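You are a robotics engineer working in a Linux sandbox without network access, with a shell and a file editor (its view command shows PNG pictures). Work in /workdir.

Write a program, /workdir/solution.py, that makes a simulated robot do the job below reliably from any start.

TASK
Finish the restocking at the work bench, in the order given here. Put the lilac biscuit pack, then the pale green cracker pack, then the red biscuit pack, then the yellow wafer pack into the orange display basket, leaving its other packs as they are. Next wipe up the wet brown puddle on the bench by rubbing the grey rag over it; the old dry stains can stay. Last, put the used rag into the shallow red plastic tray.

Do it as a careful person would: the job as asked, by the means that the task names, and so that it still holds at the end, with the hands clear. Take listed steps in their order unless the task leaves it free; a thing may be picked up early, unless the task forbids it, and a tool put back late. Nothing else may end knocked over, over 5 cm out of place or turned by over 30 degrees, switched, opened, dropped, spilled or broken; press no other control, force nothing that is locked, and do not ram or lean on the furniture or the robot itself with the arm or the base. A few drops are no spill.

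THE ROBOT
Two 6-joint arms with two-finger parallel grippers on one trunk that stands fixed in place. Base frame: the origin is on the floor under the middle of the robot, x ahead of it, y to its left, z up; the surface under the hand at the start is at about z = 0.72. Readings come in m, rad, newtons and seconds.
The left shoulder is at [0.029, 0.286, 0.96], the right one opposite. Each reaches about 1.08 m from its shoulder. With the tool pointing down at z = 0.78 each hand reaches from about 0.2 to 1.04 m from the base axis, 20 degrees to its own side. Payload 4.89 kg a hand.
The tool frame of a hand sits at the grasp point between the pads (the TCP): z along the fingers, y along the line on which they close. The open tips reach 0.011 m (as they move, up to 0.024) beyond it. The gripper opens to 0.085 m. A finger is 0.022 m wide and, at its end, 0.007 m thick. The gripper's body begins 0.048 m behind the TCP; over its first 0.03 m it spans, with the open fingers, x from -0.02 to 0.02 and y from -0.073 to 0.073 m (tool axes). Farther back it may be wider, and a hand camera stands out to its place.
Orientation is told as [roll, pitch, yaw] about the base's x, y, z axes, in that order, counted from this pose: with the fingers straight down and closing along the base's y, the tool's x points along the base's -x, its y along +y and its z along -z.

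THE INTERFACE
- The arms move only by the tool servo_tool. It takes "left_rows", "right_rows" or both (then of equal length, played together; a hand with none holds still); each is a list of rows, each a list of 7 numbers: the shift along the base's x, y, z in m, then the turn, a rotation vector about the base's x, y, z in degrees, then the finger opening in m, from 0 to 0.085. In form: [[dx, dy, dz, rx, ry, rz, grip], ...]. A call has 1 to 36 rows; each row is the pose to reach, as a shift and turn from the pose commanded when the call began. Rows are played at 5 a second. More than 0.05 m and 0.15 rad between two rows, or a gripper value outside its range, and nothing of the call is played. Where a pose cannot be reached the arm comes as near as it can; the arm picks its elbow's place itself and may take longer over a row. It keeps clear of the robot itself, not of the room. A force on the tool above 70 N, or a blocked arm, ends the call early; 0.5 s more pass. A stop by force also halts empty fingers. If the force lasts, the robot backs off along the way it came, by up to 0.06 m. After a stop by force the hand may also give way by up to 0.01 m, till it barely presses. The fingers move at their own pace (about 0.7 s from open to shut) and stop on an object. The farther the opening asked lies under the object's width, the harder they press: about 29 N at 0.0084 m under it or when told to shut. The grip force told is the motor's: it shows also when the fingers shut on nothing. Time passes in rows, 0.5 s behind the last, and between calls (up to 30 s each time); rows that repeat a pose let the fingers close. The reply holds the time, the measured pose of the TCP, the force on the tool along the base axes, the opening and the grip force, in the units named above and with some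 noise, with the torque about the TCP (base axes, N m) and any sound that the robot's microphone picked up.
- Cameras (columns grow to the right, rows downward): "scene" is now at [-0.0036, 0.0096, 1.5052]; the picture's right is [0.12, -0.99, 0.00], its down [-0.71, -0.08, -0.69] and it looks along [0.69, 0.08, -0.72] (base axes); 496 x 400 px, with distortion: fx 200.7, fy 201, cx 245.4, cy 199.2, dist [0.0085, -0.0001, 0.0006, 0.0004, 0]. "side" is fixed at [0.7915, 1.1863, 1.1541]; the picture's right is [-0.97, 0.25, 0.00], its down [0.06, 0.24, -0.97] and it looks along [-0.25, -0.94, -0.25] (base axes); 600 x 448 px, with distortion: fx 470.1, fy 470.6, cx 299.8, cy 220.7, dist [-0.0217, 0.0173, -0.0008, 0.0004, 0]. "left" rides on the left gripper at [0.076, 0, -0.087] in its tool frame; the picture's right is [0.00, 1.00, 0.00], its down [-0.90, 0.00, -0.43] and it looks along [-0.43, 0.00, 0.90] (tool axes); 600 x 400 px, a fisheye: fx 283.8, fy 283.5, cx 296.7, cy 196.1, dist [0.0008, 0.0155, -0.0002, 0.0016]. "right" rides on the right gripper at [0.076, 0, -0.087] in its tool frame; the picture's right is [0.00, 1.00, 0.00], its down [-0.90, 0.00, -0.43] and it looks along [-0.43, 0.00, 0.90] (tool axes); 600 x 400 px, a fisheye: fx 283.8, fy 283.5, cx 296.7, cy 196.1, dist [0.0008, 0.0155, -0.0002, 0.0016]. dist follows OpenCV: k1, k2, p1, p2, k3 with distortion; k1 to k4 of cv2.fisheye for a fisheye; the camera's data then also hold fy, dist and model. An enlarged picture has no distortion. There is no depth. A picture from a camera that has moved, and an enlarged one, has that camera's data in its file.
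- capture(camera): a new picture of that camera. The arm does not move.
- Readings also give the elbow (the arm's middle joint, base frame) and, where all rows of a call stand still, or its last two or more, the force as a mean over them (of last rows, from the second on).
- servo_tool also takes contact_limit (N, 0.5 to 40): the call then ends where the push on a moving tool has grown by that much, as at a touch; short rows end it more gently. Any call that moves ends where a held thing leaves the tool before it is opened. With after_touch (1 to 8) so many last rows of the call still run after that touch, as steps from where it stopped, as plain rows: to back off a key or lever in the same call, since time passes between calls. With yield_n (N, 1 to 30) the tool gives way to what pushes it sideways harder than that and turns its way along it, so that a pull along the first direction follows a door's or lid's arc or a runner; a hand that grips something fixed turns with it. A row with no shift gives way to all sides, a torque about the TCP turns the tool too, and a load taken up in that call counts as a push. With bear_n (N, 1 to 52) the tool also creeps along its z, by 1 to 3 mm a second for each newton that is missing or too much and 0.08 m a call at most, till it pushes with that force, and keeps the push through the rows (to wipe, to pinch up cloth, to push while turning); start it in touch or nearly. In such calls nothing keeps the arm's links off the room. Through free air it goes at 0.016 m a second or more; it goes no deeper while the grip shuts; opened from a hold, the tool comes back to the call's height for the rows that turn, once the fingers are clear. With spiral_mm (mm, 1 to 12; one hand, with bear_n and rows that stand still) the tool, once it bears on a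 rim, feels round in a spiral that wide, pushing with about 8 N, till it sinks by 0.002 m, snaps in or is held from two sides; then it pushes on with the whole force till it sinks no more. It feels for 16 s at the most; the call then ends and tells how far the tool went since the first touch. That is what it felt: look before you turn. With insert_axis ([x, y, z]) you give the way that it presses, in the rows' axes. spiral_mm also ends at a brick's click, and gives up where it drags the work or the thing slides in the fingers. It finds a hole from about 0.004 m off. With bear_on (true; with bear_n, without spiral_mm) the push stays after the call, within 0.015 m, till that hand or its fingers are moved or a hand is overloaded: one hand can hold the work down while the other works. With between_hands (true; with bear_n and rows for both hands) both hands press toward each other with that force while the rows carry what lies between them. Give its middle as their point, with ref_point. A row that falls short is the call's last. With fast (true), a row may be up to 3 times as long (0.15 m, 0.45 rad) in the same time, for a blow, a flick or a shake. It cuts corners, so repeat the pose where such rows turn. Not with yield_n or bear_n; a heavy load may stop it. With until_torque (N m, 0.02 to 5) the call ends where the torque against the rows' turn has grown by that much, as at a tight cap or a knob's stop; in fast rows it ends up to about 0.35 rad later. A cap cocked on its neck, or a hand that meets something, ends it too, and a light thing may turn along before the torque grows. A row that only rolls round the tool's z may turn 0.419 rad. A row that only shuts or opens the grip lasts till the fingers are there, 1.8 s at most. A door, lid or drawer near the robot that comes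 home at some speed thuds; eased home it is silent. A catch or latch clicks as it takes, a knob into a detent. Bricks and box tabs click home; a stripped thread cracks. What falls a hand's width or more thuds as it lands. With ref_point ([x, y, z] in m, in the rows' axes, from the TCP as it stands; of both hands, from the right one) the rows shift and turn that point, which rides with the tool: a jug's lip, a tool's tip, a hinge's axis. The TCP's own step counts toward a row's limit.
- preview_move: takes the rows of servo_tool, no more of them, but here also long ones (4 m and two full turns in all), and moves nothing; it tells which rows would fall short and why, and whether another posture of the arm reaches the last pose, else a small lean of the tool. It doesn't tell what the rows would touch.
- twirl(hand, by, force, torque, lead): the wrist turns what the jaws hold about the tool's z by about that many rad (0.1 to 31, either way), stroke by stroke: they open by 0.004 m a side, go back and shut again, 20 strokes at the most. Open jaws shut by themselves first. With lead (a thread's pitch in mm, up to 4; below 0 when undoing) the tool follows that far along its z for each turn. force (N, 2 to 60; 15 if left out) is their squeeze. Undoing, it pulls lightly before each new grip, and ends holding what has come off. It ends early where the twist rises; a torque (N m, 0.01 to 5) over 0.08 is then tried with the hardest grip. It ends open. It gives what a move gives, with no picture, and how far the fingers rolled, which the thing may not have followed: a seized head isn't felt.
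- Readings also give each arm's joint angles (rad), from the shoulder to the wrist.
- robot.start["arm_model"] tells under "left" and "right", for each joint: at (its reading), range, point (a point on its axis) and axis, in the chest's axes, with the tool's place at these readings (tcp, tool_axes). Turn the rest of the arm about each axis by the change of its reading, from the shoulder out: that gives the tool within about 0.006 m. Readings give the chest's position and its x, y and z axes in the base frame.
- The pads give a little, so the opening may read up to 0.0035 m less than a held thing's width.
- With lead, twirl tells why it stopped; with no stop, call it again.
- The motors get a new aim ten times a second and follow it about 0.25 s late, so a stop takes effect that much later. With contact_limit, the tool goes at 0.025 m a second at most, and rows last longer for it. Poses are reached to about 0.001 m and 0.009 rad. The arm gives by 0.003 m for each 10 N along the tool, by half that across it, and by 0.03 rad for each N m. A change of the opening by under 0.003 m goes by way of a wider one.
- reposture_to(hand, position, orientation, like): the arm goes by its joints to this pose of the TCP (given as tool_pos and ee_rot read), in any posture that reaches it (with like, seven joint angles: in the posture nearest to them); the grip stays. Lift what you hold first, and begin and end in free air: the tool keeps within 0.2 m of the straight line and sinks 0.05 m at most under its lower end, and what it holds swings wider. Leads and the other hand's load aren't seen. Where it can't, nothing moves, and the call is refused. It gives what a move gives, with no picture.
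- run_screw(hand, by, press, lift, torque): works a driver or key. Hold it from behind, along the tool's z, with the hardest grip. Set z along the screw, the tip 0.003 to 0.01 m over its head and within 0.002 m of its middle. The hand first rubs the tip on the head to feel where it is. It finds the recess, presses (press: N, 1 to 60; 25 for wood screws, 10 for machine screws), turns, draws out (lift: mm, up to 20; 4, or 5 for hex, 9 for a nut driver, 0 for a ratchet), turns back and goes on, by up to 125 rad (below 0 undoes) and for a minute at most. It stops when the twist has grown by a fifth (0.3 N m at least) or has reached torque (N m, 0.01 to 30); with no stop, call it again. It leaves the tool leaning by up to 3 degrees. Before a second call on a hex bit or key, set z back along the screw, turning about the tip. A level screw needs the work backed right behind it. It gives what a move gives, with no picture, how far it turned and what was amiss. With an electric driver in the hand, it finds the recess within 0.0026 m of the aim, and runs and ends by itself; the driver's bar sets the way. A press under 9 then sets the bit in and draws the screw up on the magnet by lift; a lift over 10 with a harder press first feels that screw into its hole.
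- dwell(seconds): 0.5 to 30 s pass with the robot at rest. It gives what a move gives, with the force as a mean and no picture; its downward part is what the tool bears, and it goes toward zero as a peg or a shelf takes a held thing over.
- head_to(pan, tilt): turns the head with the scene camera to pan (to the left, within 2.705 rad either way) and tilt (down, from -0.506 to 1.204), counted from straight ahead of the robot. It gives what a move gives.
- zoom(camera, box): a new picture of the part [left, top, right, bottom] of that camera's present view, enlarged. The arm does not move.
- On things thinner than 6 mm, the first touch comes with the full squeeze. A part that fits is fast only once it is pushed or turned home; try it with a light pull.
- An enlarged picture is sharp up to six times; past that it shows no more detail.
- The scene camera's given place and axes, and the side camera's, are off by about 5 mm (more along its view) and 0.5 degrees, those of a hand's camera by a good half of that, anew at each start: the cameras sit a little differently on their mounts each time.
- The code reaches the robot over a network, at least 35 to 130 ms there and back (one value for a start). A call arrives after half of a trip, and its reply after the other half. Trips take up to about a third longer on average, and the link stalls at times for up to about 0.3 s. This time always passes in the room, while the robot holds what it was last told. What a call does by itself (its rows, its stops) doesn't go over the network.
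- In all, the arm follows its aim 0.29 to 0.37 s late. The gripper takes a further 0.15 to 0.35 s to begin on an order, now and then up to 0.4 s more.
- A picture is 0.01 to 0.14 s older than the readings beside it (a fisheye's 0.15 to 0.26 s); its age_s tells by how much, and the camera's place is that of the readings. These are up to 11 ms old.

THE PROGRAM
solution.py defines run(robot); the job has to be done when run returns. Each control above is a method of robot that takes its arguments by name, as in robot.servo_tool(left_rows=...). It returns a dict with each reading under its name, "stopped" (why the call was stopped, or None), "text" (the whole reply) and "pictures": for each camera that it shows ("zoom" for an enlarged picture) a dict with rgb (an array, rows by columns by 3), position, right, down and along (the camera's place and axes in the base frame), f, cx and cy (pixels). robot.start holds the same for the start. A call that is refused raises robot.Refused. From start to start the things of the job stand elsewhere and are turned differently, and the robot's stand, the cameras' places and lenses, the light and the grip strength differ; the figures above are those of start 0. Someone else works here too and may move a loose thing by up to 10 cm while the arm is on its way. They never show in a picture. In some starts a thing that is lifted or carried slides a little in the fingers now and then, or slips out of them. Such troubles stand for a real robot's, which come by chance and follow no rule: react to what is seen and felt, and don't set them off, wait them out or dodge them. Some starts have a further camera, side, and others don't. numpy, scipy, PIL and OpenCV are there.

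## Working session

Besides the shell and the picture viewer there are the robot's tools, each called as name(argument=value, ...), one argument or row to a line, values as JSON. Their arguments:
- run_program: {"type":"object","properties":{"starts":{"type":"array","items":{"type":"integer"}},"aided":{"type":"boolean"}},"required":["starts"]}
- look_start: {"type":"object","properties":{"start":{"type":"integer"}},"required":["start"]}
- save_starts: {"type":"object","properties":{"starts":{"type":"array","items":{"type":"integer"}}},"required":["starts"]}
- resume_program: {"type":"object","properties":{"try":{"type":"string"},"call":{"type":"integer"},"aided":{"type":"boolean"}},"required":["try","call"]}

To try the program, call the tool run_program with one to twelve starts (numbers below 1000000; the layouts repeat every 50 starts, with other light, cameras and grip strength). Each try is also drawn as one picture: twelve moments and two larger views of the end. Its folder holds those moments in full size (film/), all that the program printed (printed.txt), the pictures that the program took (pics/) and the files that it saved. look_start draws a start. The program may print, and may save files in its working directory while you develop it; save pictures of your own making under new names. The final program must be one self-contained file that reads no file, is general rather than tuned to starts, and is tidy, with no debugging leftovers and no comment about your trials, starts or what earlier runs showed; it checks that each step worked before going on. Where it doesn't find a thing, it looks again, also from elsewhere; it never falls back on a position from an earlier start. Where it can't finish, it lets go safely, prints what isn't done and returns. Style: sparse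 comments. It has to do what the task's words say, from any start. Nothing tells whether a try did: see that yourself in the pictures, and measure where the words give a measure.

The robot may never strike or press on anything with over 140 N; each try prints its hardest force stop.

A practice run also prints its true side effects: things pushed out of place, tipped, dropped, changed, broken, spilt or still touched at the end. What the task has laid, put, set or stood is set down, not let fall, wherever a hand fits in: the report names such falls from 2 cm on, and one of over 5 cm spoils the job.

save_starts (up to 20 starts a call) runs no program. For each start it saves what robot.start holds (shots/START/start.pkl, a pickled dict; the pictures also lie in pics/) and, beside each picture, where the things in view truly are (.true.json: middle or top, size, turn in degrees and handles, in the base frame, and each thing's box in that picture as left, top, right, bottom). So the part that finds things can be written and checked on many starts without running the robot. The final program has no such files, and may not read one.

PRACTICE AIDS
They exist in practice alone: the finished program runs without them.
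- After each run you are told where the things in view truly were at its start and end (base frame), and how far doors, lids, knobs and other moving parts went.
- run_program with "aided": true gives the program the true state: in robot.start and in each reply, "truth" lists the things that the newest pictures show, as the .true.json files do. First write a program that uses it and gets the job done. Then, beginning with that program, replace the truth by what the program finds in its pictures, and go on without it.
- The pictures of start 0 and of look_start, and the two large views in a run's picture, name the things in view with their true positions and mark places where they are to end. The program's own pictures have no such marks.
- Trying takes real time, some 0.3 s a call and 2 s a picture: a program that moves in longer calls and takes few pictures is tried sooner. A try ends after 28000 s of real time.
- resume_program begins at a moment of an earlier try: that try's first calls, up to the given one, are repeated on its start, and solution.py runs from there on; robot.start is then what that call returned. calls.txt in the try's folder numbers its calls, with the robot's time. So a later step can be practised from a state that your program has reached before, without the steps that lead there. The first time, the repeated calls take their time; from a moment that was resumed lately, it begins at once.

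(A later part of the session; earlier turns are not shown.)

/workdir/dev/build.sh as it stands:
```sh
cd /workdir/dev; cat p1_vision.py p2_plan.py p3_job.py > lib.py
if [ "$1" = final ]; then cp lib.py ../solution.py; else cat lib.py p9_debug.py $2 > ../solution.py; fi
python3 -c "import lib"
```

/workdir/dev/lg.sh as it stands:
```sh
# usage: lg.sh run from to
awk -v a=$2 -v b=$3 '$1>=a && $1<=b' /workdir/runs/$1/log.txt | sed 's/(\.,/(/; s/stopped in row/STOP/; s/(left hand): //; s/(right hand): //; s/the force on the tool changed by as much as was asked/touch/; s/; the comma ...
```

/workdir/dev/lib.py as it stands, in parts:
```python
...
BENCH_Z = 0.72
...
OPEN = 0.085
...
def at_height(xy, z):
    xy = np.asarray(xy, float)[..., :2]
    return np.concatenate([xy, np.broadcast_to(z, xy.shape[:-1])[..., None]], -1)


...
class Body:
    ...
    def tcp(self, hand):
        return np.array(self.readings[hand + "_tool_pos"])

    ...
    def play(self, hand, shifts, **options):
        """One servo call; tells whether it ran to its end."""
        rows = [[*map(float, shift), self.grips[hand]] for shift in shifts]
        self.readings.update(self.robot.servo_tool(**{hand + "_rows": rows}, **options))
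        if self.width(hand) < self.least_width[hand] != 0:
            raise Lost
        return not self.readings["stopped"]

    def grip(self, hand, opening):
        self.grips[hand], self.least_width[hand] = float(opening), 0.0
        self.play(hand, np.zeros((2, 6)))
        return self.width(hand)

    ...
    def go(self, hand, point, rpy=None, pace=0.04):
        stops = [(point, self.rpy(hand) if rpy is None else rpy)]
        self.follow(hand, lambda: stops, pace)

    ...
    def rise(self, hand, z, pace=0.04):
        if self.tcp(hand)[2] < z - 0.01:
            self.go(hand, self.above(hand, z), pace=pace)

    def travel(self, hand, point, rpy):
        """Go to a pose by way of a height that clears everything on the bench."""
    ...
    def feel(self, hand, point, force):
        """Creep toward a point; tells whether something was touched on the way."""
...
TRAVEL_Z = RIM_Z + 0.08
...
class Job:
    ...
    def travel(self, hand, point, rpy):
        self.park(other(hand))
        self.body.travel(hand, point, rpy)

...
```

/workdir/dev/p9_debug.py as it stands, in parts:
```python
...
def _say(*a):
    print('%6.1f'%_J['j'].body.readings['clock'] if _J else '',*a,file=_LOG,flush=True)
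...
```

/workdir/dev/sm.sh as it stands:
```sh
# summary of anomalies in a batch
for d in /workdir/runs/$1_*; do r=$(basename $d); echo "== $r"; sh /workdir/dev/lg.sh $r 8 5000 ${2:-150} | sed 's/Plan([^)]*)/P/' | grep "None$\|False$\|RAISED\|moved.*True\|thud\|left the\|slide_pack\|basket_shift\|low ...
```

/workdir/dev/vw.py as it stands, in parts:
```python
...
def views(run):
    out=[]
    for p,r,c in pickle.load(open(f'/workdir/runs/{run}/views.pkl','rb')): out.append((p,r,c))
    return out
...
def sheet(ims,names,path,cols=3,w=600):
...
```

```bash
cd /workdir/dev && sh sm.sh 015; grep -c leant ../runs/015*/log.txt; cat ../runs/015*/printed.txt; grep -h "cpu" ../runs/015*/log.txt; grep -c " rub " ../runs/015*/log.txt
```

```text
== 015_start15
 135.1 pick (yellow,P) -> None
 199.3 find_on_bench (V28,dark red,0.4000) -> None
== 015_start16
== 015_start19
  19.7 find_on_bench (V0,dark red,0.6000) -> None
  50.2 grip_in_hand (V10,lilac,(-0.1620,-0.0049),[0.935 0.128 0.944],[-0.004 -0.161 -0.038]) -> None
  86.8   play left 28  [0.436 -0.286 0.961] [-0.004 0.070 -0.276] err450 F [-0.1, 0.4, 0.7] w 0.0088 2.2 STOP 14 the held thing left the tool
  86.8 lay (green,P(0.0724,-0.0003)) RAISED Lost()
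== 015_start20
  18.5 find_on_bench (V0,dark red,0.6000) -> None
  18.5 find_on_bench (V1,dark red,0.6000) -> None
  18.5 find_on_bench (V3,dark red,0.6000) -> None
 146.6 pick (yellow,P) -> None
 217.8 find_on_bench (V29,dark red,0.4000) -> None
== 015_start21
== 015_start22
== 015_start23
== 015_start24
  40.4   play left 19  [0.595 -0.003 0.957] [0.002 -0.258 -0.054] err327 F [-1.7, -0.8, 1.7] w 0.0001 19.3 STOP 10 the held thing left the tool
  40.4 lay (lilac,P(-0.2529,-0.0022)) RAISED Lost()
 134.1   play left 28  [0.478 -0.302 0.961] [-0.003 0.237 0.854] err317 F [-0.3, -0.1, -0.3] w 0.0 18.7 heard: thud STOP 15 the held thing left the to
 134.1 lay (red,P(0.2275,0.0002)) RAISED Lost()
 167.3 grip_in_hand (V22,red,(-0.4020,-0.0281),[0.981 0.136 0.957],[-0.035 -0.316 -0.145]) -> None
 244.1 find_on_bench (V33,dark red,0.4000) -> None
== 015_start25
  39.8 pick (lilac,P) -> None
== 015_start26
  18.4 find_on_bench (V0,green,0.7500,.) -> None
  18.4 find_on_bench (V1,green,0.7500,.) -> None
== 015_start27
  71.3 pick (green,P) -> None
 125.6 basket_has_moved (V18,[0.961 -0.029 1.567]) -> True
 132.9 basket_shift (left) -> 0.0032
== 015_start9
 109.8   play right 25  [0.871 -0.086 0.953] [0.014 0.220 -2.531] err59 F [-2.3, -0.3, 1.3] w 0.0 0.0 heard: thud STOP 24 the held thing left the tool
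 109.8 lay (red,P(0.2296,-0.0005)) RAISED Lost()
 118.1 find_on_bench (V18,red,0.4500,.) -> None
 162.2 slide_pack (red) -> True
 182.1   play right 18  [0.911 -0.178 0.942] [0.002 0.313 -1.353] err104 F [-0.3, -0.4, 0.2] w 0.0 16.8 STOP 8 the held thing left the tool
 182.1 lay (red,P(0.3120,0.0232)) RAISED Lost()
 190.0 find_on_bench (V24,red,0.4500,.) -> None
 251.4   play right 17  [0.659 -0.172 0.920] [0.003 0.248 -1.853] err305 F [0.1, -0.3, -1.5] w 0.0 12.9 STOP 8 the held thing left the tool
 251.4 lay (yellow,P(0.2471,-0.0001)) RAISED Lost()
 271.2 pick (yellow,P) -> None
../runs/015_start15/log.txt:0
../runs/015_start16/log.txt:0
../runs/015_start19/log.txt:0
../runs/015_start20/log.txt:0
../runs/015_start21/log.txt:0
../runs/015_start22/log.txt:0
../runs/015_start23/log.txt:0
../runs/015_start24/log.txt:0
../runs/015_start25/log.txt:0
../runs/015_start26/log.txt:0
../runs/015_start27/log.txt:0
../runs/015_start9/log.txt:0
 262.9 cpu 29.904041969999998 todo []
 241.0 cpu 24.991438648 todo []
 292.2 cpu 33.776270602 todo []
 281.4 cpu 31.698071345000002 todo []
 246.5 cpu 27.207804378 todo []
 248.8 cpu 25.378930481 todo []
 244.7 cpu 25.582294467 todo []
 305.0 cpu 34.978760122 todo []
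 282.6 cpu 30.513687688 todo []
 257.1 cpu 25.656312491 todo []
 279.4 cpu 31.231949083 todo []
 407.8 cpu 72.90302878300001 todo []
../runs/015_start15/log.txt:1
../runs/015_start16/log.txt:1
../runs/015_start19/log.txt:1
../runs/015_start20/log.txt:1
../runs/015_start21/log.txt:1
../runs/015_start22/log.txt:1
../runs/015_start23/log.txt:1
../runs/015_start24/log.txt:1
../runs/015_start25/log.txt:1
../runs/015_start26/log.txt:1
../runs/015_start27/log.txt:1
../runs/015_start9/log.txt:1
```

View /workdir/runs/015_start9/film.png

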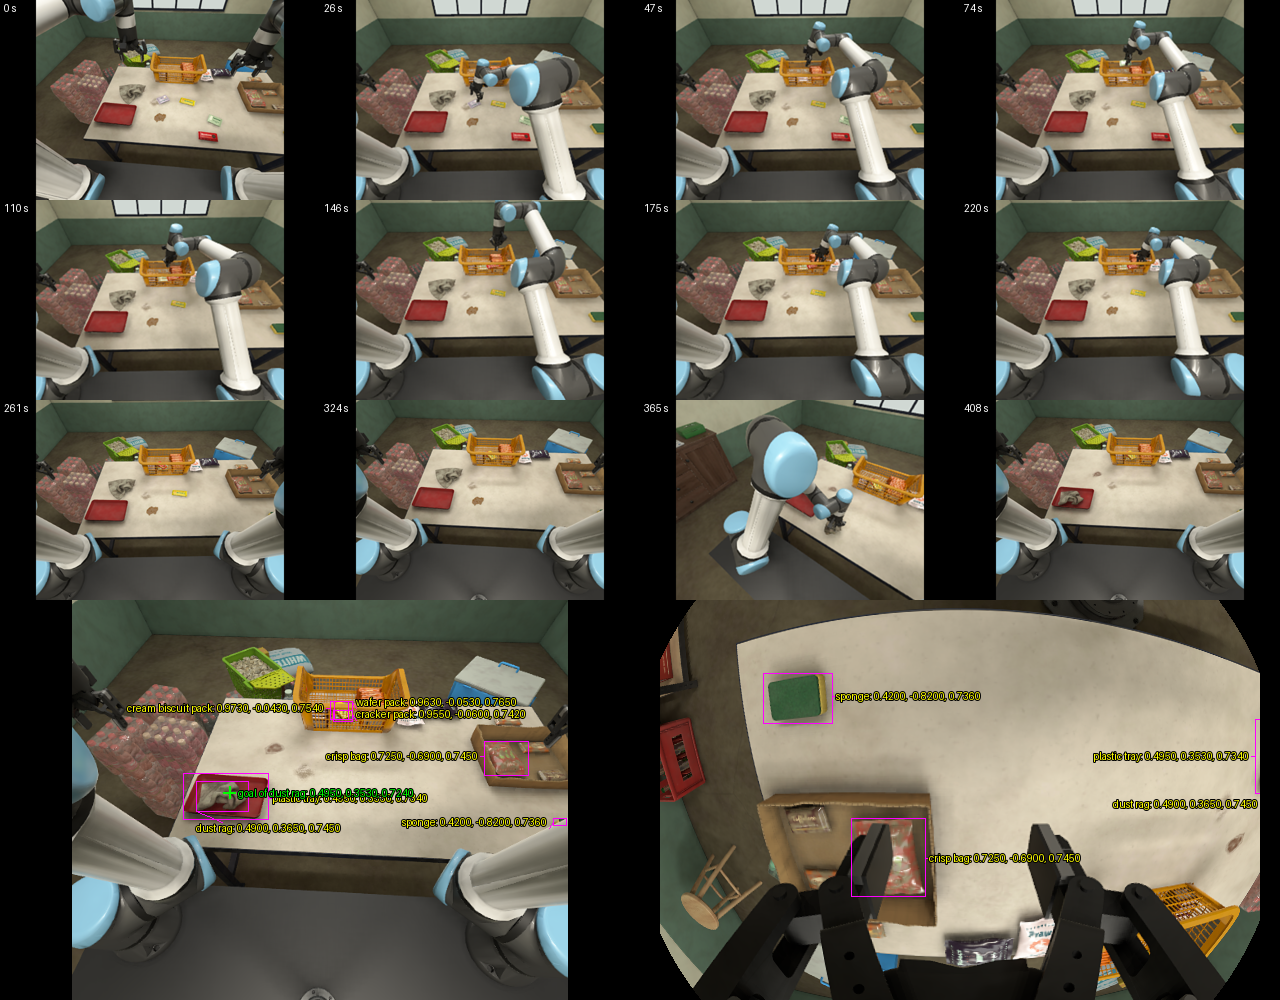

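```bash
cd /workdir/dev && sh lg.sh 015_start9 100 275 200 | grep -v "  play [a-z]* [0-9]*  .*w 0.08"; echo; sh lg.sh 015_start24 150 180 200
```

```text
 100.1   play right 4  [0.374 -0.283 0.764] [-0.002 0.230 -1.637] err1 F [0.3, 1.1, -0.1] w 0.0777 0.1
 101.8   play right 5 {'contact_limit': 4} [0.375 -0.282 0.744] [-0.002 0.230 -1.637] err1 F [0.4, -0.4, -0.4] w 0.0777 0.0
 101.8 find_on_bench (V17,red,0.4500,.) -> ([0.375 -0.278 1.506],0.7200,0.7280,2.0952)
 104.6   play right 2  [0.375 -0.282 0.745] [-0.002 0.230 -1.639] err0 F [-0.1, -0.2, -0.4] w 0.0557 22.7
 104.6 pick (red,P) -> (0.2296,-0.0005)
 109.8   play right 25  [0.871 -0.086 0.953] [0.014 0.220 -2.531] err59 F [-2.3, -0.3, 1.3] w 0.0 0.0 heard: thud STOP 24 the held thing left the tool
 109.8 lay (red,P(0.2296,-0.0005)) RAISED Lost()
 111.5   play right 2  [0.869 -0.088 0.950] [0.014 0.215 -2.527] err4 F [0.0, 0.5, 0.2] w 0.0556 0.1
 117.0   play right 24  [0.470 -0.561 1.070] [0.000 0.003 -0.005] err1 F [0.2, 1.3, 0.0] w 0.0556 0.1
 118.1 find_on_bench (V18,red,0.4500,.) -> None
 123.7   play right 22  [0.847 -0.189 1.046] [0.000 0.173 2.635] err1 F [0.0, 0.2, 0.5] w 0.0556 0.0
 125.6   play right 6  [0.907 -0.119 1.044] [0.000 0.199 3.011] err0 F [0.5, 1.4, 1.0] w 0.0556 0.0
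 125.6 refine_basket (V19,[1.011 -0.082 1.566]) -> ([1.011 -0.082 1.566],0.8538)
 125.6 find_in_basket (V19,red,[1.011 -0.082 1.566]) -> ([0.919 -0.144 1.820],0.7820,1.0000,2.7467)
 125.6 locate (red) -> ([0.919 -0.144 1.820],0.7820,1.0000,2.7467)
 125.6 plan (left,red) -> Plan(left lean29 sh34 spot[0.029 0.044 0.416] rpy[-0.043 0.472 1.962] place[0.950 -0.014 0.778] clr11 sc-233)
 125.6 plan (right,red) -> Plan(right lean12 sh24 spot[0.036 0.047 2.258] rpy[0.027 0.192 -2.454] place[0.943 -0.062 0.776] clr22 sc-35)
 125.6 plan_slide (left,red,arr(417, 681)) -> (left,[0.908 -0.090 0.820],[0.321 0.567 2.253],[-0.003 -0.004 0.000],0.0018,0.0043)
 125.6 plan_slide (right,red,arr(417, 681)) -> (right,[0.919 -0.144 0.820],[0.064 0.049 -0.883],[-0.002 -0.005 0.000],0.0145,0.0234)
 145.9   play right 22  [0.865 -0.148 0.989] [0.042 0.098 0.373] err0 F [0.7, 0.5, 0.4] w 0.0 18.3
 149.8   play right 16  [0.919 -0.144 0.875] [0.068 0.052 -0.889] err0 F [0.5, -0.3, 0.2] w 0.0 18.9
 149.8 find_in_basket (V20,red,[1.011 -0.082 1.566]) -> ([0.917 -0.144 1.818],0.7790,0.8046,2.1829)
 154.9   play right 18 {'contact_limit': 3} [0.918 -0.144 0.819] [0.068 0.051 -0.888] err19 F [-0.7, 0.0, 1.8] w 0.0 18.5 STOP 16 touch
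 159.7   play right 20 {'bear_n': 3} [0.915 -0.148 0.818] [0.070 0.053 -0.887] err1 F [-0.1, 1.2, 3.7] w 0.0 18.7
 162.2   play right 9  [0.915 -0.148 0.919] [0.068 0.052 -0.889] err1 F [0.2, 0.6, 0.1] w 0.0 18.6
 162.2 find_in_basket (V21,red,[1.011 -0.082 1.566]) -> ([0.915 -0.149 1.817],0.7790,0.8612,2.4030)
 162.2 slide_pack (red) -> True
 165.1   play right 5  [0.915 -0.148 0.944] [0.068 0.052 -0.889] err0 F [-0.1, 0.2, -0.3] w 0.0 19.1
 165.1 plan (left,red) -> Plan(left lean29 sh34 spot[0.028 0.049 0.323] rpy[0.002 0.515 1.890] place[0.949 -0.012 0.775] clr10 sc-236)
 165.1 plan (right,red) -> Plan(right lean18 sh23 spot[0.029 0.047 2.217] rpy[0.011 0.241 -2.497] place[0.943 -0.068 0.779] clr20 sc-25)
 172.4   play right 13  [0.922 -0.176 0.858] [-0.002 0.312 -1.316] err1 F [0.0, 0.3, 0.4] w 0.0674 0.0
 172.4 find_in_basket (V22,red,[1.011 -0.082 1.566]) -> ([0.915 -0.149 1.825],0.7790,0.9961,2.8431)
 175.2   play right 4  [0.922 -0.177 0.824] [-0.001 0.313 -1.325] err1 F [0.3, 0.1, 0.4] w 0.0674 0.2
 176.9   play right 5 {'contact_limit': 4} [0.922 -0.177 0.803] [-0.001 0.313 -1.325] err0 F [0.2, -0.8, 0.1] w 0.0674 0.1
 176.9 find_in_basket (V23,red,[1.011 -0.082 1.566]) -> ([0.915 -0.149 1.823],0.7790,0.8418,2.4158)
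 180.1   play right 2  [0.922 -0.177 0.804] [-0.001 0.313 -1.325] err0 F [-0.3, 0.1, 0.2] w 0.0558 23.2
 180.1 pick (red,P) -> (0.3120,0.0232)
 182.1   play right 18  [0.911 -0.178 0.942] [0.002 0.313 -1.353] err104 F [-0.3, -0.4, 0.2] w 0.0 16.8 STOP 8 the held thing left the tool
 182.1 lay (red,P(0.3120,0.0232)) RAISED Lost()
 184.0   play right 2  [0.910 -0.178 0.943] [0.002 0.311 -1.351] err1 F [-0.2, -0.8, -0.2] w 0.0556 0.0
 188.9   play right 21  [0.470 -0.560 1.070] [0.003 0.000 0.000] err1 F [0.1, -0.1, 0.3] w 0.0556 0.1
 190.0 find_on_bench (V24,red,0.4500,.) -> None
 195.6   play right 22  [0.848 -0.188 1.047] [0.000 0.175 2.634] err1 F [0.3, 0.5, 0.0] w 0.0556 0.0
 197.5   play right 6  [0.908 -0.120 1.044] [-0.002 0.202 3.012] err1 F [0.5, -0.1, -0.7] w 0.0556 0.0
 197.5 refine_basket (V25,[1.011 -0.082 1.566]) -> ([1.011 -0.082 1.560],0.8457)
 197.5 find_in_basket (V25,red,[1.011 -0.082 1.560]) -> ([0.915 -0.149 1.803],0.7820,1.0000,2.7260)
 197.5 locate (red) -> ([0.915 -0.149 1.803],0.7820,1.0000,2.7260)
 197.5 plan (left,red) -> Plan(left lean29 sh34 spot[0.028 0.047 0.378] rpy[0.081 0.524 1.976] place[0.951 -0.012 0.777] clr10 sc-254)
 197.5 plan (right,red) -> Plan(right lean19 sh34 spot[0.038 0.038 2.262] rpy[0.017 0.265 -2.456] place[0.944 -0.067 0.777] clr19 sc-19)
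 208.3   play right 22  [0.839 -0.229 0.994] [0.002 0.274 0.319] err1 F [0.4, 0.3, -0.1] w 0.0676 0.0
 212.8   play right 19  [0.923 -0.188 0.860] [-0.003 0.321 -1.333] err1 F [0.3, -0.9, 0.1] w 0.0676 0.0
 212.8 find_in_basket (V26,red,[1.011 -0.082 1.560]) -> ([0.913 -0.150 1.806],0.7790,0.9953,2.8431)
 215.6   play right 4  [0.922 -0.189 0.824] [-0.004 0.330 -1.342] err0 F [-0.2, -0.5, 0.6] w 0.0676 0.0
 217.4   play right 5 {'contact_limit': 4} [0.922 -0.189 0.804] [-0.004 0.330 -1.342] err0 F [-0.1, 0.5, 0.2] w 0.0676 0.0
 217.4 find_in_basket (V27,red,[1.011 -0.082 1.560]) -> ([0.913 -0.150 1.810],0.7790,0.8847,2.5795)
 220.5   play right 2  [0.922 -0.189 0.804] [-0.004 0.330 -1.342] err0 F [0.0, -0.1, -0.3] w 0.0556 22.3
 220.5 pick (red,P) -> (0.3237,0.0331)
 224.6   play right 17  [0.923 -0.076 0.954] [0.021 0.262 -2.451] err1 F [0.0, -0.6, -0.8] w 0.0556 22.9
 224.6 inhand ([0.000 -0.001 -0.004],0,0.9031,2.5086)
 224.6 grip_in_hand (V28,red,(0.3237,0.0331),[0.923 -0.076 0.954],[0.021 0.262 -2.451]) -> (0.3237,0.0331)
 224.6 basket_has_moved (V28,[1.011 -0.082 1.560]) -> False
 227.4   play right 9  [0.940 -0.068 0.802] [0.021 0.262 -2.451] err1 F [-0.3, -0.2, -0.2] w 0.0556 23.1
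 229.9   play right 9 {'contact_limit': 2.5} [0.943 -0.067 0.773] [0.021 0.262 -2.449] err8 F [-0.5, 0.4, -0.2] w 0.0556 22.2 STOP 9 touch
 229.9 lower (right,P) -> -0.0043
 231.4   play right 2  [0.943 -0.067 0.773] [0.021 0.262 -2.451] err0 F [-0.2, -0.3, -0.4] w 0.0625 0.1
 234.4   play right 11  [0.922 -0.076 0.955] [0.021 0.262 -2.451] err1 F [0.6, -0.3, 0.0] w 0.0625 0.0
 234.4 shows_at (V29,red,[0.974 -0.043 3.822],0.7636) -> True
 234.4 lay (red,P(0.3237,0.0331)) -> True
 234.4 plan (left,yellow) -> Plan(left lean16 sh-4 spot[0.033 0.042 1.501] rpy[0.161 0.435 3.105] place[0.965 -0.044 0.792] clr17 sc-12)
 234.4 plan (right,yellow) -> Plan(right lean14 sh1 spot[0.026 0.047 2.075] rpy[-0.000 0.256 -2.648] place[0.959 -0.058 0.788] clr22 sc-6)
 243.5   play right 16  [0.657 -0.174 0.798] [0.000 0.249 -1.839] err1 F [0.3, -0.9, -0.1] w 0.0777 0.1
 243.5 find_on_bench (V30,yellow,0.4500,.) -> ([0.657 -0.167 1.294],0.7200,0.9945,2.8027)
 245.3   play right 4  [0.656 -0.173 0.763] [-0.002 0.250 -1.848] err1 F [0.1, 0.2, 0.0] w 0.0777 0.1
 246.8   play right 4 {'contact_limit': 4} [0.656 -0.173 0.745] [-0.002 0.250 -1.848] err1 F [1.3, 0.3, -0.6] w 0.0777 0.0
 246.8 find_on_bench (V31,yellow,0.4500,.) -> ([0.657 -0.168 1.293],0.7200,0.8128,2.2536)
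 249.3   play right 2  [0.656 -0.173 0.745] [-0.002 0.244 -1.848] err0 F [0.6, 0.2, -0.5] w 0.0543 22.8
 249.3 pick (yellow,P) -> (0.2471,-0.0001)
 251.4   play right 17  [0.659 -0.172 0.920] [0.003 0.248 -1.853] err305 F [0.1, -0.3, -1.5] w 0.0 12.9 STOP 8 the held thing left the tool
 251.4 lay (yellow,P(0.2471,-0.0001)) RAISED Lost()
 253.3   play right 2  [0.657 -0.173 0.918] [0.005 0.248 -1.850] err3 F [-0.6, 0.3, -0.5] w 0.0556 0.0
 255.1   play right 5  [0.657 -0.173 0.944] [0.005 0.248 -1.850] err0 F [-0.1, -0.2, -0.5] w 0.0556 0.1
 259.8   play right 20  [0.470 -0.560 1.070] [0.002 0.000 -0.002] err0 F [-0.2, 0.2, 0.0] w 0.0556 0.1
 260.9 find_on_bench (V32,yellow,0.4500,.) -> ([0.632 -0.170 1.433],0.7200,0.9387,1.8144)
 260.9 locate (yellow) -> ([0.632 -0.170 1.433],0.7200,0.9387,1.8144)
 260.9 plan (left,yellow) -> Plan(left lean11 sh3 spot[0.032 0.046 1.685] rpy[0.282 0.312 -2.986] place[0.955 -0.044 0.793] clr15 sc-13)
 260.9 plan (right,yellow) -> Plan(right lean14 sh-0 spot[0.026 0.050 1.590] rpy[0.005 0.254 -3.132] place[0.956 -0.055 0.788] clr22 sc-6)
 271.2   play right 21  [0.633 -0.165 0.798] [-0.003 0.246 1.433] err1 F [0.2, -1.4, -0.8] w 0.0777 0.0
 271.2 find_on_bench (V33,yellow,0.4500,.) -> ([0.654 -0.181 1.413],0.7200,0.9624,2.4710)
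 271.2 pick (yellow,P) -> None
 274.1   play right 9  [0.633 -0.164 0.945] [-0.005 0.246 1.433] err1 F [0.5, -0.4, 0.6] w 0.0777 0.1
 274.1 plan (left,yellow) -> Plan(left lean-21 sh-8 spot[0.026 0.054 -3.047] rpy[0.183 -0.557 -1.553] place[0.953 -0.037 0.790] clr12 sc-18)
 274.1 plan (right,yellow) -> Plan(right lean9 sh-0 spot[0.028 0.048 2.085] rpy[0.000 0.230 -2.638] place[0.959 -0.056 0.789] clr22 sc-6)

 155.0   play left 31  [0.465 -0.313 0.800] [0.000 -0.402 -1.670] err1 F [-0.5, 0.5, 0.0] w 0.0776 0.2
 155.0 find_on_bench (V20,red,0.4500,.) -> ([0.459 -0.356 1.460],0.7200,0.9969,2.7062)
 156.9   play left 4  [0.464 -0.319 0.764] [-0.002 -0.410 -1.679] err1 F [0.2, -0.7, 0.7] w 0.0776 0.1
 158.4   play left 4 {'contact_limit': 4} [0.464 -0.319 0.745] [0.000 -0.410 -1.679] err1 F [-0.6, -0.7, 0.2] w 0.0776 0.0
 158.4 find_on_bench (V21,red,0.4500,.) -> ([0.460 -0.355 1.462],0.7200,0.6477,1.9210)
 161.2   play left 2  [0.464 -0.319 0.745] [0.000 -0.408 -1.681] err0 F [-0.3, -1.4, 1.8] w 0.0556 23.6
 161.2 pick (red,P) -> (-0.4020,-0.0281)
 167.3   play left 27  [0.981 0.136 0.957] [-0.035 -0.316 -0.145] err1 F [0.6, 0.8, -0.4] w 0.0556 23.5
 167.3 inhand ([-0.001 -0.001 0.005],0,0.4311,1.3303)
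 167.3 grip_in_hand (V22,red,(-0.4020,-0.0281),[0.981 0.136 0.957],[-0.035 -0.316 -0.145]) -> None
 167.3 basket_has_moved (V22,[1.010 0.016 1.567]) -> False
 176.8   play left 36 {'contact_limit': 2.5} [1.006 0.127 0.751] [-0.032 -0.320 -0.147] err4 F [-0.3, 0.5, 1.5] w 0.0556 23.8 STOP 36 touch
 176.8 lower (left,P) -> -0.0082
 178.4   play left 2  [1.006 0.127 0.751] [-0.032 -0.320 -0.147] err0 F [0.3, 0.9, 1.1] w 0.0625 0.0
```

```bash
cd /workdir/dev && cat mv.py vw.py; sh lg.sh 015_start21 150 300 170; ls ../runs/015_start21/pics | tail -15
```

```text
from vw import *
ims=[];names=[]
for a in sys.argv[1:]:
    r,ns=a.split(':'); V=views(r.replace('s','_start'))
    for n in ns.split(','): ims.append(V[int(n)][0]['rgb']); names.append(r+':'+n)
sheet(ims,names,'/tmp/v.png',cols=min(len(ims),3 if len(ims)<7 else 4),w=600 if len(ims)<7 else 450)
import sys,pickle,numpy as np,cv2
from lib import *
from PIL import Image
def views(run):
    out=[]
    for p,r,c in pickle.load(open(f'/workdir/runs/{run}/views.pkl','rb')): out.append((p,r,c))
    return out
def mk(v):
    p,r,c=v; return View(dict(p),robot_spheres(r))
def allviews(run):
    V=views(run); W={}; out=[]; bench=False
    for n,(p,r,c) in enumerate(V):
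        v=View(dict(p),robot_spheres(r),W.get(c),bench); W.setdefault(c,v.white); v.r=r; v.cam=c; out.append(v)
        if n==4: bench=WORKSPACE.hull(np.any([x.bare for x in out],0))
    return out
def sheet(ims,names,path,cols=3,w=600):
    o=[]
    for im,n in zip(ims,names):
        im=np.ascontiguousarray(im); h=int(w*2/3)
        s=min(w/im.shape[1],h/im.shape[0]); im=cv2.resize(im,None,fx=s,fy=s,interpolation=cv2.INTER_AREA if s<1 else cv2.INTER_CUBIC)
        t=np.zeros((h,w,3),np.uint8); t[:im.shape[0],:im.shape[1]]=im[:h,:w]
        cv2.putText(t,str(n),(5,20),0,0.6,(255,0,255),2); o.append(t)
    while len(o)%cols: o.append(o[0]*0)
    Image.fromarray(np.vstack([np.hstack(o[i:i+cols]) for i in range(0,len(o),cols)])).save(path)
if __name__=='__main__':
    V=views(sys.argv[1]); ns=[int(a) for a in sys.argv[2:]] or range(len(V))
    sheet([V[n][0]['rgb'] for n in ns],ns,'/tmp/v.png',cols=min(len(ns),3 if len(ns)<10 else 5),w=600 if len(ns)<10 else 380)
 152.9   play right 22  [0.545 -0.458 1.039] [-0.015 0.070 0.700] err2 F [-0.1, -0.9, -0.1] w 0.0625 0.1
 155.4   play right 9  [0.470 -0.561 1.071] [0.000 0.002 0.005] err2 F [-0.7, -0.5, -0.4] w 0.0625 0.0
 159.2   play left 15  [0.494 0.090 1.003] [-0.002 0.147 0.002] err1 F [0.4, -0.4, -0.7] w 0.0851 0.0
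 159.2 find_puddle (V22) -> arr(608, 2)
 163.2   play left 15  [0.472 0.560 1.071] [0.003 0.000 0.000] err2 F [0.2, -0.5, -0.7] w 0.0851 0.0
 167.5   play left 11  [0.672 0.344 1.002] [-0.004 0.153 0.000] err2 F [0.0, 0.3, 0.3] w 0.0851 0.1
 167.5 find_rag (V24,[0.474 0.294 1.634]) -> (arr(4011, 2),[0.710 0.341 2.686])
 170.2   play left 8  [0.710 0.340 0.861] [0.000 -0.002 0.002] err2 F [0.4, -0.2, 0.2] w 0.0851 0.1
 170.2 find_rag (V25,[0.474 0.294 1.634]) -> (arr(4011, 2),[0.710 0.341 2.807])
 172.4   play left 5  [0.711 0.342 0.790] [0.000 -0.002 0.002] err1 F [0.4, -0.1, 0.3] w 0.0851 0.0
 175.4   play left 11 {'contact_limit': 6} [0.711 0.340 0.748] [-0.003 -0.002 0.002] err3 F [-0.8, 0.1, 3.1] w 0.0855 0.1
 175.4 bared_share (V26,arr(4011, 2)) -> 0.0035
 181.3   play left 7  [0.712 0.340 0.758] [-0.003 -0.009 -0.002] err5 F [0.3, -3.9, 14.1] w 0.0173 24.0
 181.3 take_rag (left) -> None
 183.9   play left 9  [0.711 0.340 0.957] [0.006 -0.003 -0.001] err7 F [-0.6, -0.8, -0.1] w 0.0164 21.5
 185.2 find_on_bench (V27,dark red,0.4000) -> ([0.481 0.305 1.637],0.7200,0.9312,1.8722)
 188.8   play left 12  [0.556 0.045 0.965] [-0.002 0.002 0.061] err1 F [-0.2, 0.2, -0.7] w 0.0164 21.4
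 191.7   play left 11  [0.554 0.045 0.784] [-0.002 0.002 0.061] err2 F [-0.2, -0.5, 0.3] w 0.016 20.8
 193.7   play left 10 {'contact_limit': 5} [0.555 0.044 0.766] [-0.002 0.002 0.061] err26 F [-0.5, 1.1, 4.1] w 0.016 20.9 STOP 7 touch
 201.4   play left 35 {'bear_n': 8} [0.475 0.102 0.761] [-0.007 -0.005 0.065] err5 F [2.7, 0.6, 7.6] w 0.016 20.9
 209.2   play left 35 {'bear_n': 8} [0.472 0.096 0.760] [-0.005 0.003 0.061] err3 F [-2.5, 0.5, 8.6] w 0.016 20.7
 216.7   play left 34 {'bear_n': 8} [0.556 0.044 0.760] [-0.005 0.003 0.061] err1 F [-3.4, 0.0, 6.4] w 0.016 21.0
 219.5   play left 10  [0.555 0.044 0.961] [-0.002 0.002 0.063] err3 F [-1.0, 0.7, -0.5] w 0.016 20.7
 222.4   play left 11  [0.577 0.340 0.965] [0.000 0.002 0.063] err2 F [0.3, -0.4, 0.0] w 0.016 20.1
 222.4 rub (left,arr(608, 2)) -> None
 223.7 wipe (.) -> None
 225.9   play left 6  [0.481 0.306 0.963] [-0.002 0.002 0.063] err2 F [-0.6, 0.4, -0.2] w 0.016 20.6
 225.9 find_on_bench (V29,dark red,0.4000) -> ([0.473 0.293 1.628],0.7200,0.8125,2.1193)
 230.8   play left 15  [0.474 0.293 0.910] [0.000 0.002 -1.510] err1 F [0.3, 0.3, -0.2] w 0.0123 24.1
 233.7   play left 11  [0.474 0.293 0.796] [0.000 0.002 -1.510] err1 F [0.7, -0.2, 0.3] w 0.0123 24.3
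 235.8   play left 10 {'contact_limit': 3} [0.473 0.293 0.775] [0.000 0.002 -1.510] err22 F [-0.6, 0.0, 2.4] w 0.0123 23.7 STOP 7 touch
 237.5   play left 2  [0.473 0.293 0.775] [0.000 0.002 -1.510] err1 F [-0.6, 1.1, -0.1] w 0.0523 0.1
 240.0   play left 9  [0.474 0.294 0.850] [0.000 0.002 -1.510] err1 F [-0.1, 0.2, 0.2] w 0.0523 0.2
 242.2   play left 7  [0.474 0.294 0.995] [0.000 0.002 -1.510] err1 F [-0.3, 0.1, -0.6] w 0.0849 0.0
 242.2 lay_rag (left) -> None
 242.2 find_on_bench (V30,dark red,0.4000) -> ([0.473 0.294 1.628],0.7200,0.9663,2.5411)
 242.2 find_rag (V30,[0.473 0.294 1.628]) -> (arr(2561, 2),[0.491 0.307 1.226])
 242.2 stow_rag (.) -> None
 246.5   play left 15  [0.469 0.560 1.070] [-0.004 -0.003 0.001] err1 F [0.7, -1.0, -0.8] w 0.0849 0.2
 246.5 let_go (.) -> None
 246.5 cpu 27.207804378 todo []
098_left.png
102_left.json
102_left.png
107_scene.json
107_scene.png
108_zoom.json
108_zoom.png
120_scene.json
120_scene.png
121_zoom.json
121_zoom.png
123_left.json
123_left.png
131_left.json
131_left.png
```

```bash
cd /workdir/dev && cat > pud.py <<'EOF'
# before / after pictures of the puddle and the last view of the tray, for each run of a batch
from vw import *
import glob
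ims=[];names=[]
for r in sys.argv[1:]:
    V=views(r.replace('s','_start'))
    z=[v for v in V if v[2]=='scene']
    f=z[-1][0]['f']; same=[v for v in z if np.allclose(v[0]['along'],z[-1][0]['along'],atol=0.02)]
    if len(same)<2:
        same=[v for v in z if np.allclose(v[0]['along'],z[-2][0]['along'],atol=0.02)]
    ims+=[same[0][0]['rgb'],same[-1][0]['rgb'],V[-1][0]['rgb']]; names+=[r+' before',r+' after',r+' tray']
sheet(ims,names,'/tmp/v.png',cols=6,w=330)
EOF
python3 pud.py 015s9 015s15 015s16 015s19 015s20 015s21 015s22 015s23 015s24 015s25 015s26 015s27
```

```text
(no output)
```

View /tmp/v.png

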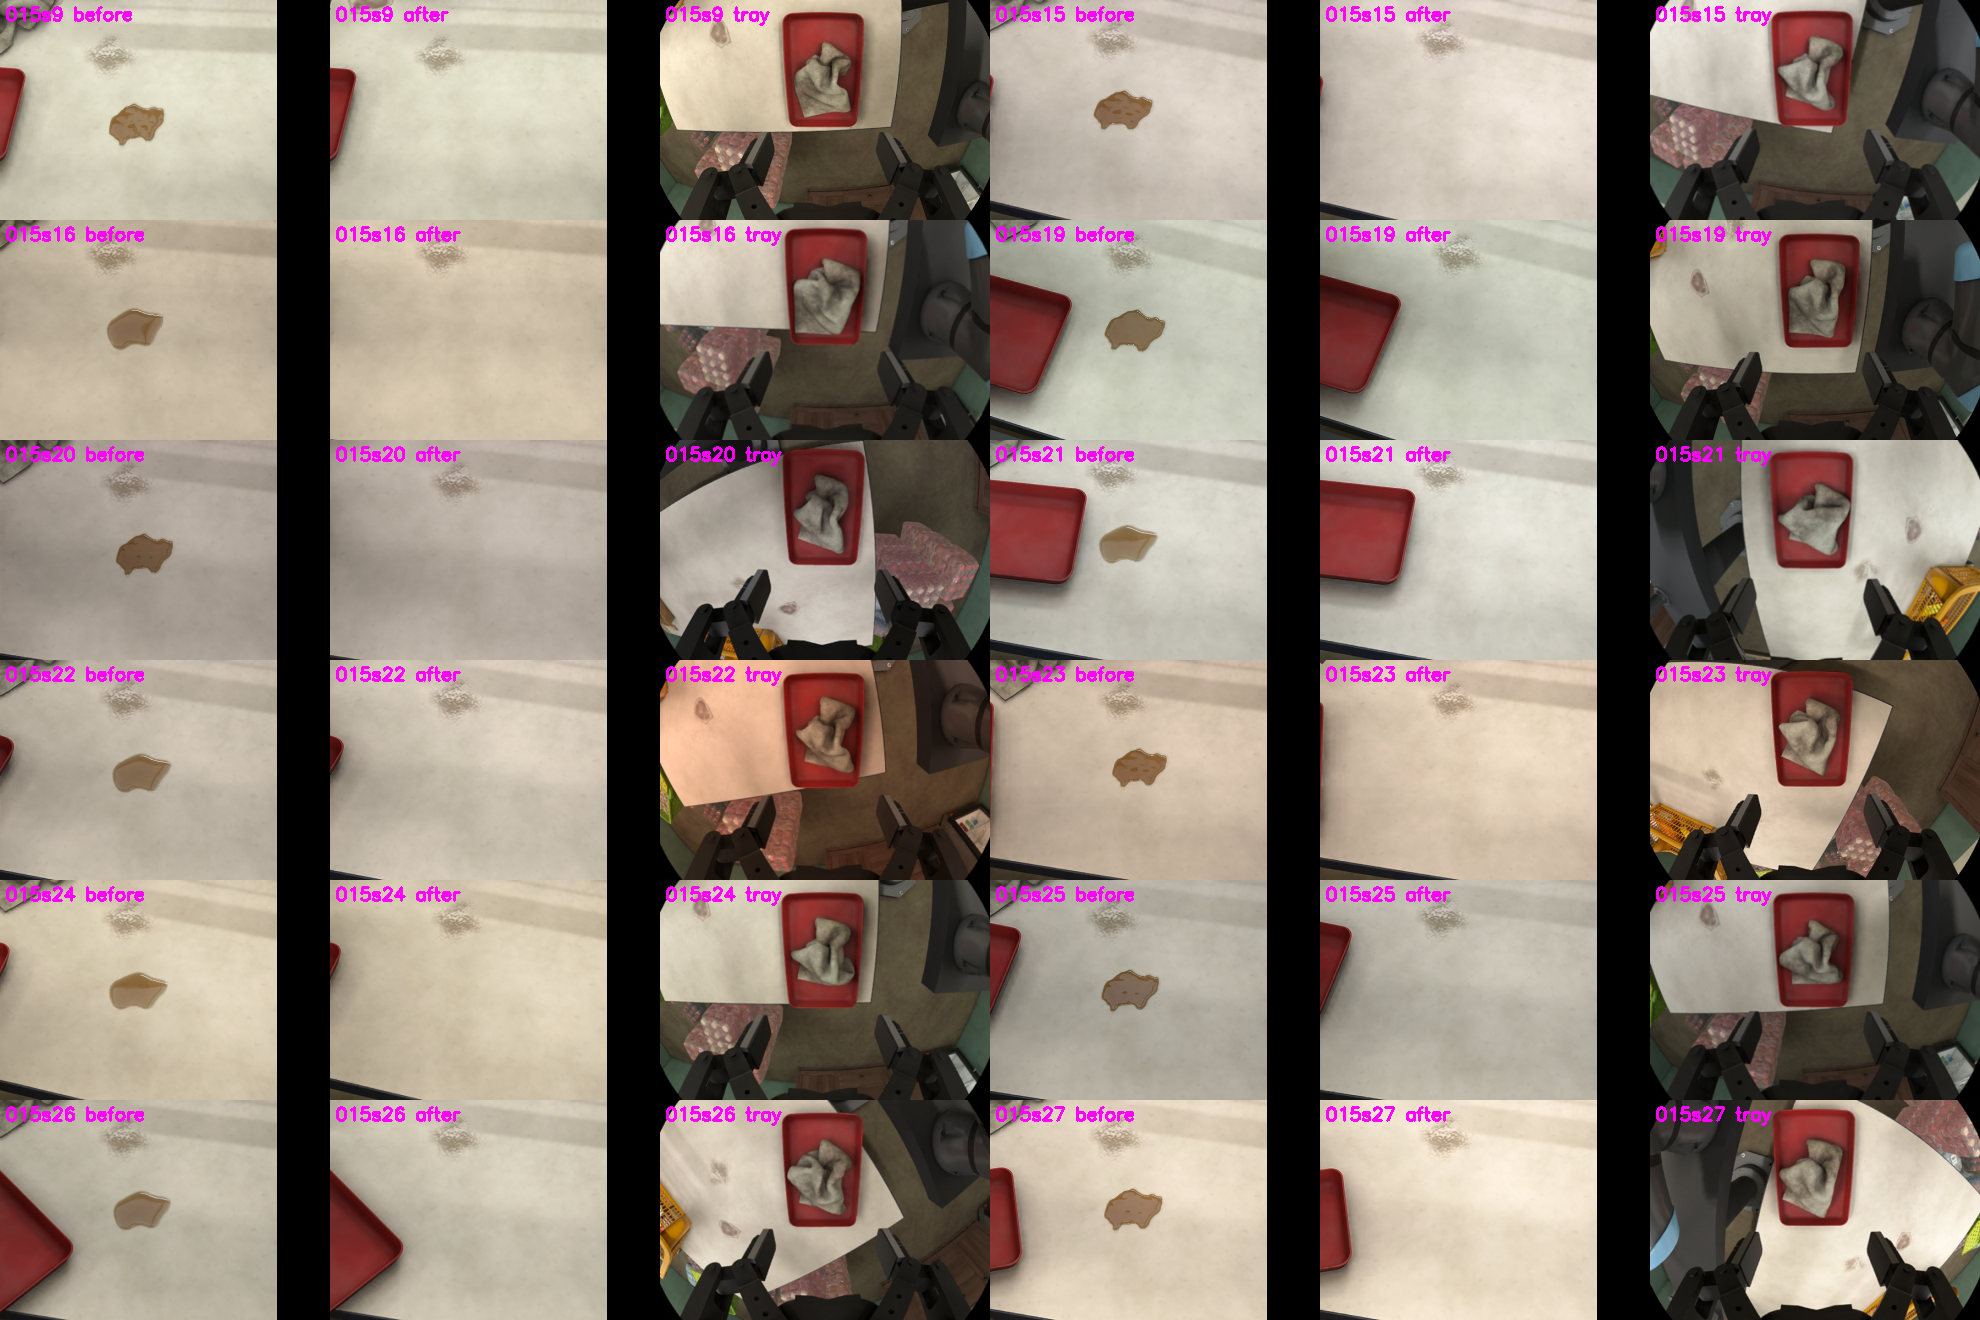

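```bash
cd /workdir/dev && cat > x_rag.py <<'EOF'

# rag recovery test (practice only)
_S={}
def _mode(body):
    if not _S:
        seed=int(abs(body.robot.start['pictures']['scene']['position'][0])*1e7)
        r=np.random.default_rng(seed); _S['todo']=list(r.permutation(['lift','puddle','after','tray','short'])[:3]); _S['r']=r
        _say('MODES',_S['todo'])
    return _S['todo']
def _drop(b,h,name):
    _S['todo'].remove(name); b.grip(h,OPEN); b.grip(h,0); _say('FORCED DROP',name); b.least_width[h]=0.0012; raise Lost
_rub0=Job.rub
def _rub(self,hand,wet):
    b=self.body; m=_mode(b); r=_S['r']
    if 'lift' in m:
        b.rise(hand,TRAVEL_Z); b.go(hand,b.tcp(hand)+r.uniform(0,0.7)*at_height(wet.mean(0)-b.tcp(hand)[:2],0)); _drop(b,hand,'lift')
    if 'puddle' in m:
        b.rise(hand,TRAVEL_Z); b.go(hand,at_height(wet.mean(0)+r.uniform(-0.04,0.04,2),TRAVEL_Z)); _drop(b,hand,'puddle')
    if 'short' in m:
        m.remove('short'); b.rise(hand,TRAVEL_Z); p=wet.mean(0)+[0.05,-0.03]
        self.travel(hand,at_height(p,TRAVEL_Z),[0,0,0]); b.go(hand,at_height(p,BENCH_Z+0.065),pace=0.025); b.feel(hand,at_height(p,BENCH_Z+0.02),5)
        b.play(hand,np.outer([0,1,2,3],[0.01,-0.015,0,0,0,0]),bear_n=6)
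        b.rise(hand,TRAVEL_Z); b.go(hand,at_height(self.puddle.mean(0)+[0.08,0.25],TRAVEL_Z)); _say('SHORT WIPE'); return
    _rub0(self,hand,wet)
    if 'after' in m: _drop(b,hand,'after')
Job.rub=_rub
_lr0=Job.lay_rag
def _lr(self,hand):
    b=self.body
    if 'tray' in _mode(b):
        b.rise(hand,TRAVEL_Z); b.go(hand,at_height(self.tray[:2]+[0.06,-0.04],TRAVEL_Z)); _drop(b,hand,'tray')
    _lr0(self,hand)
Job.lay_rag=_lr
EOF
sh build.sh x x_rag.py
```

```text
(no output)
```

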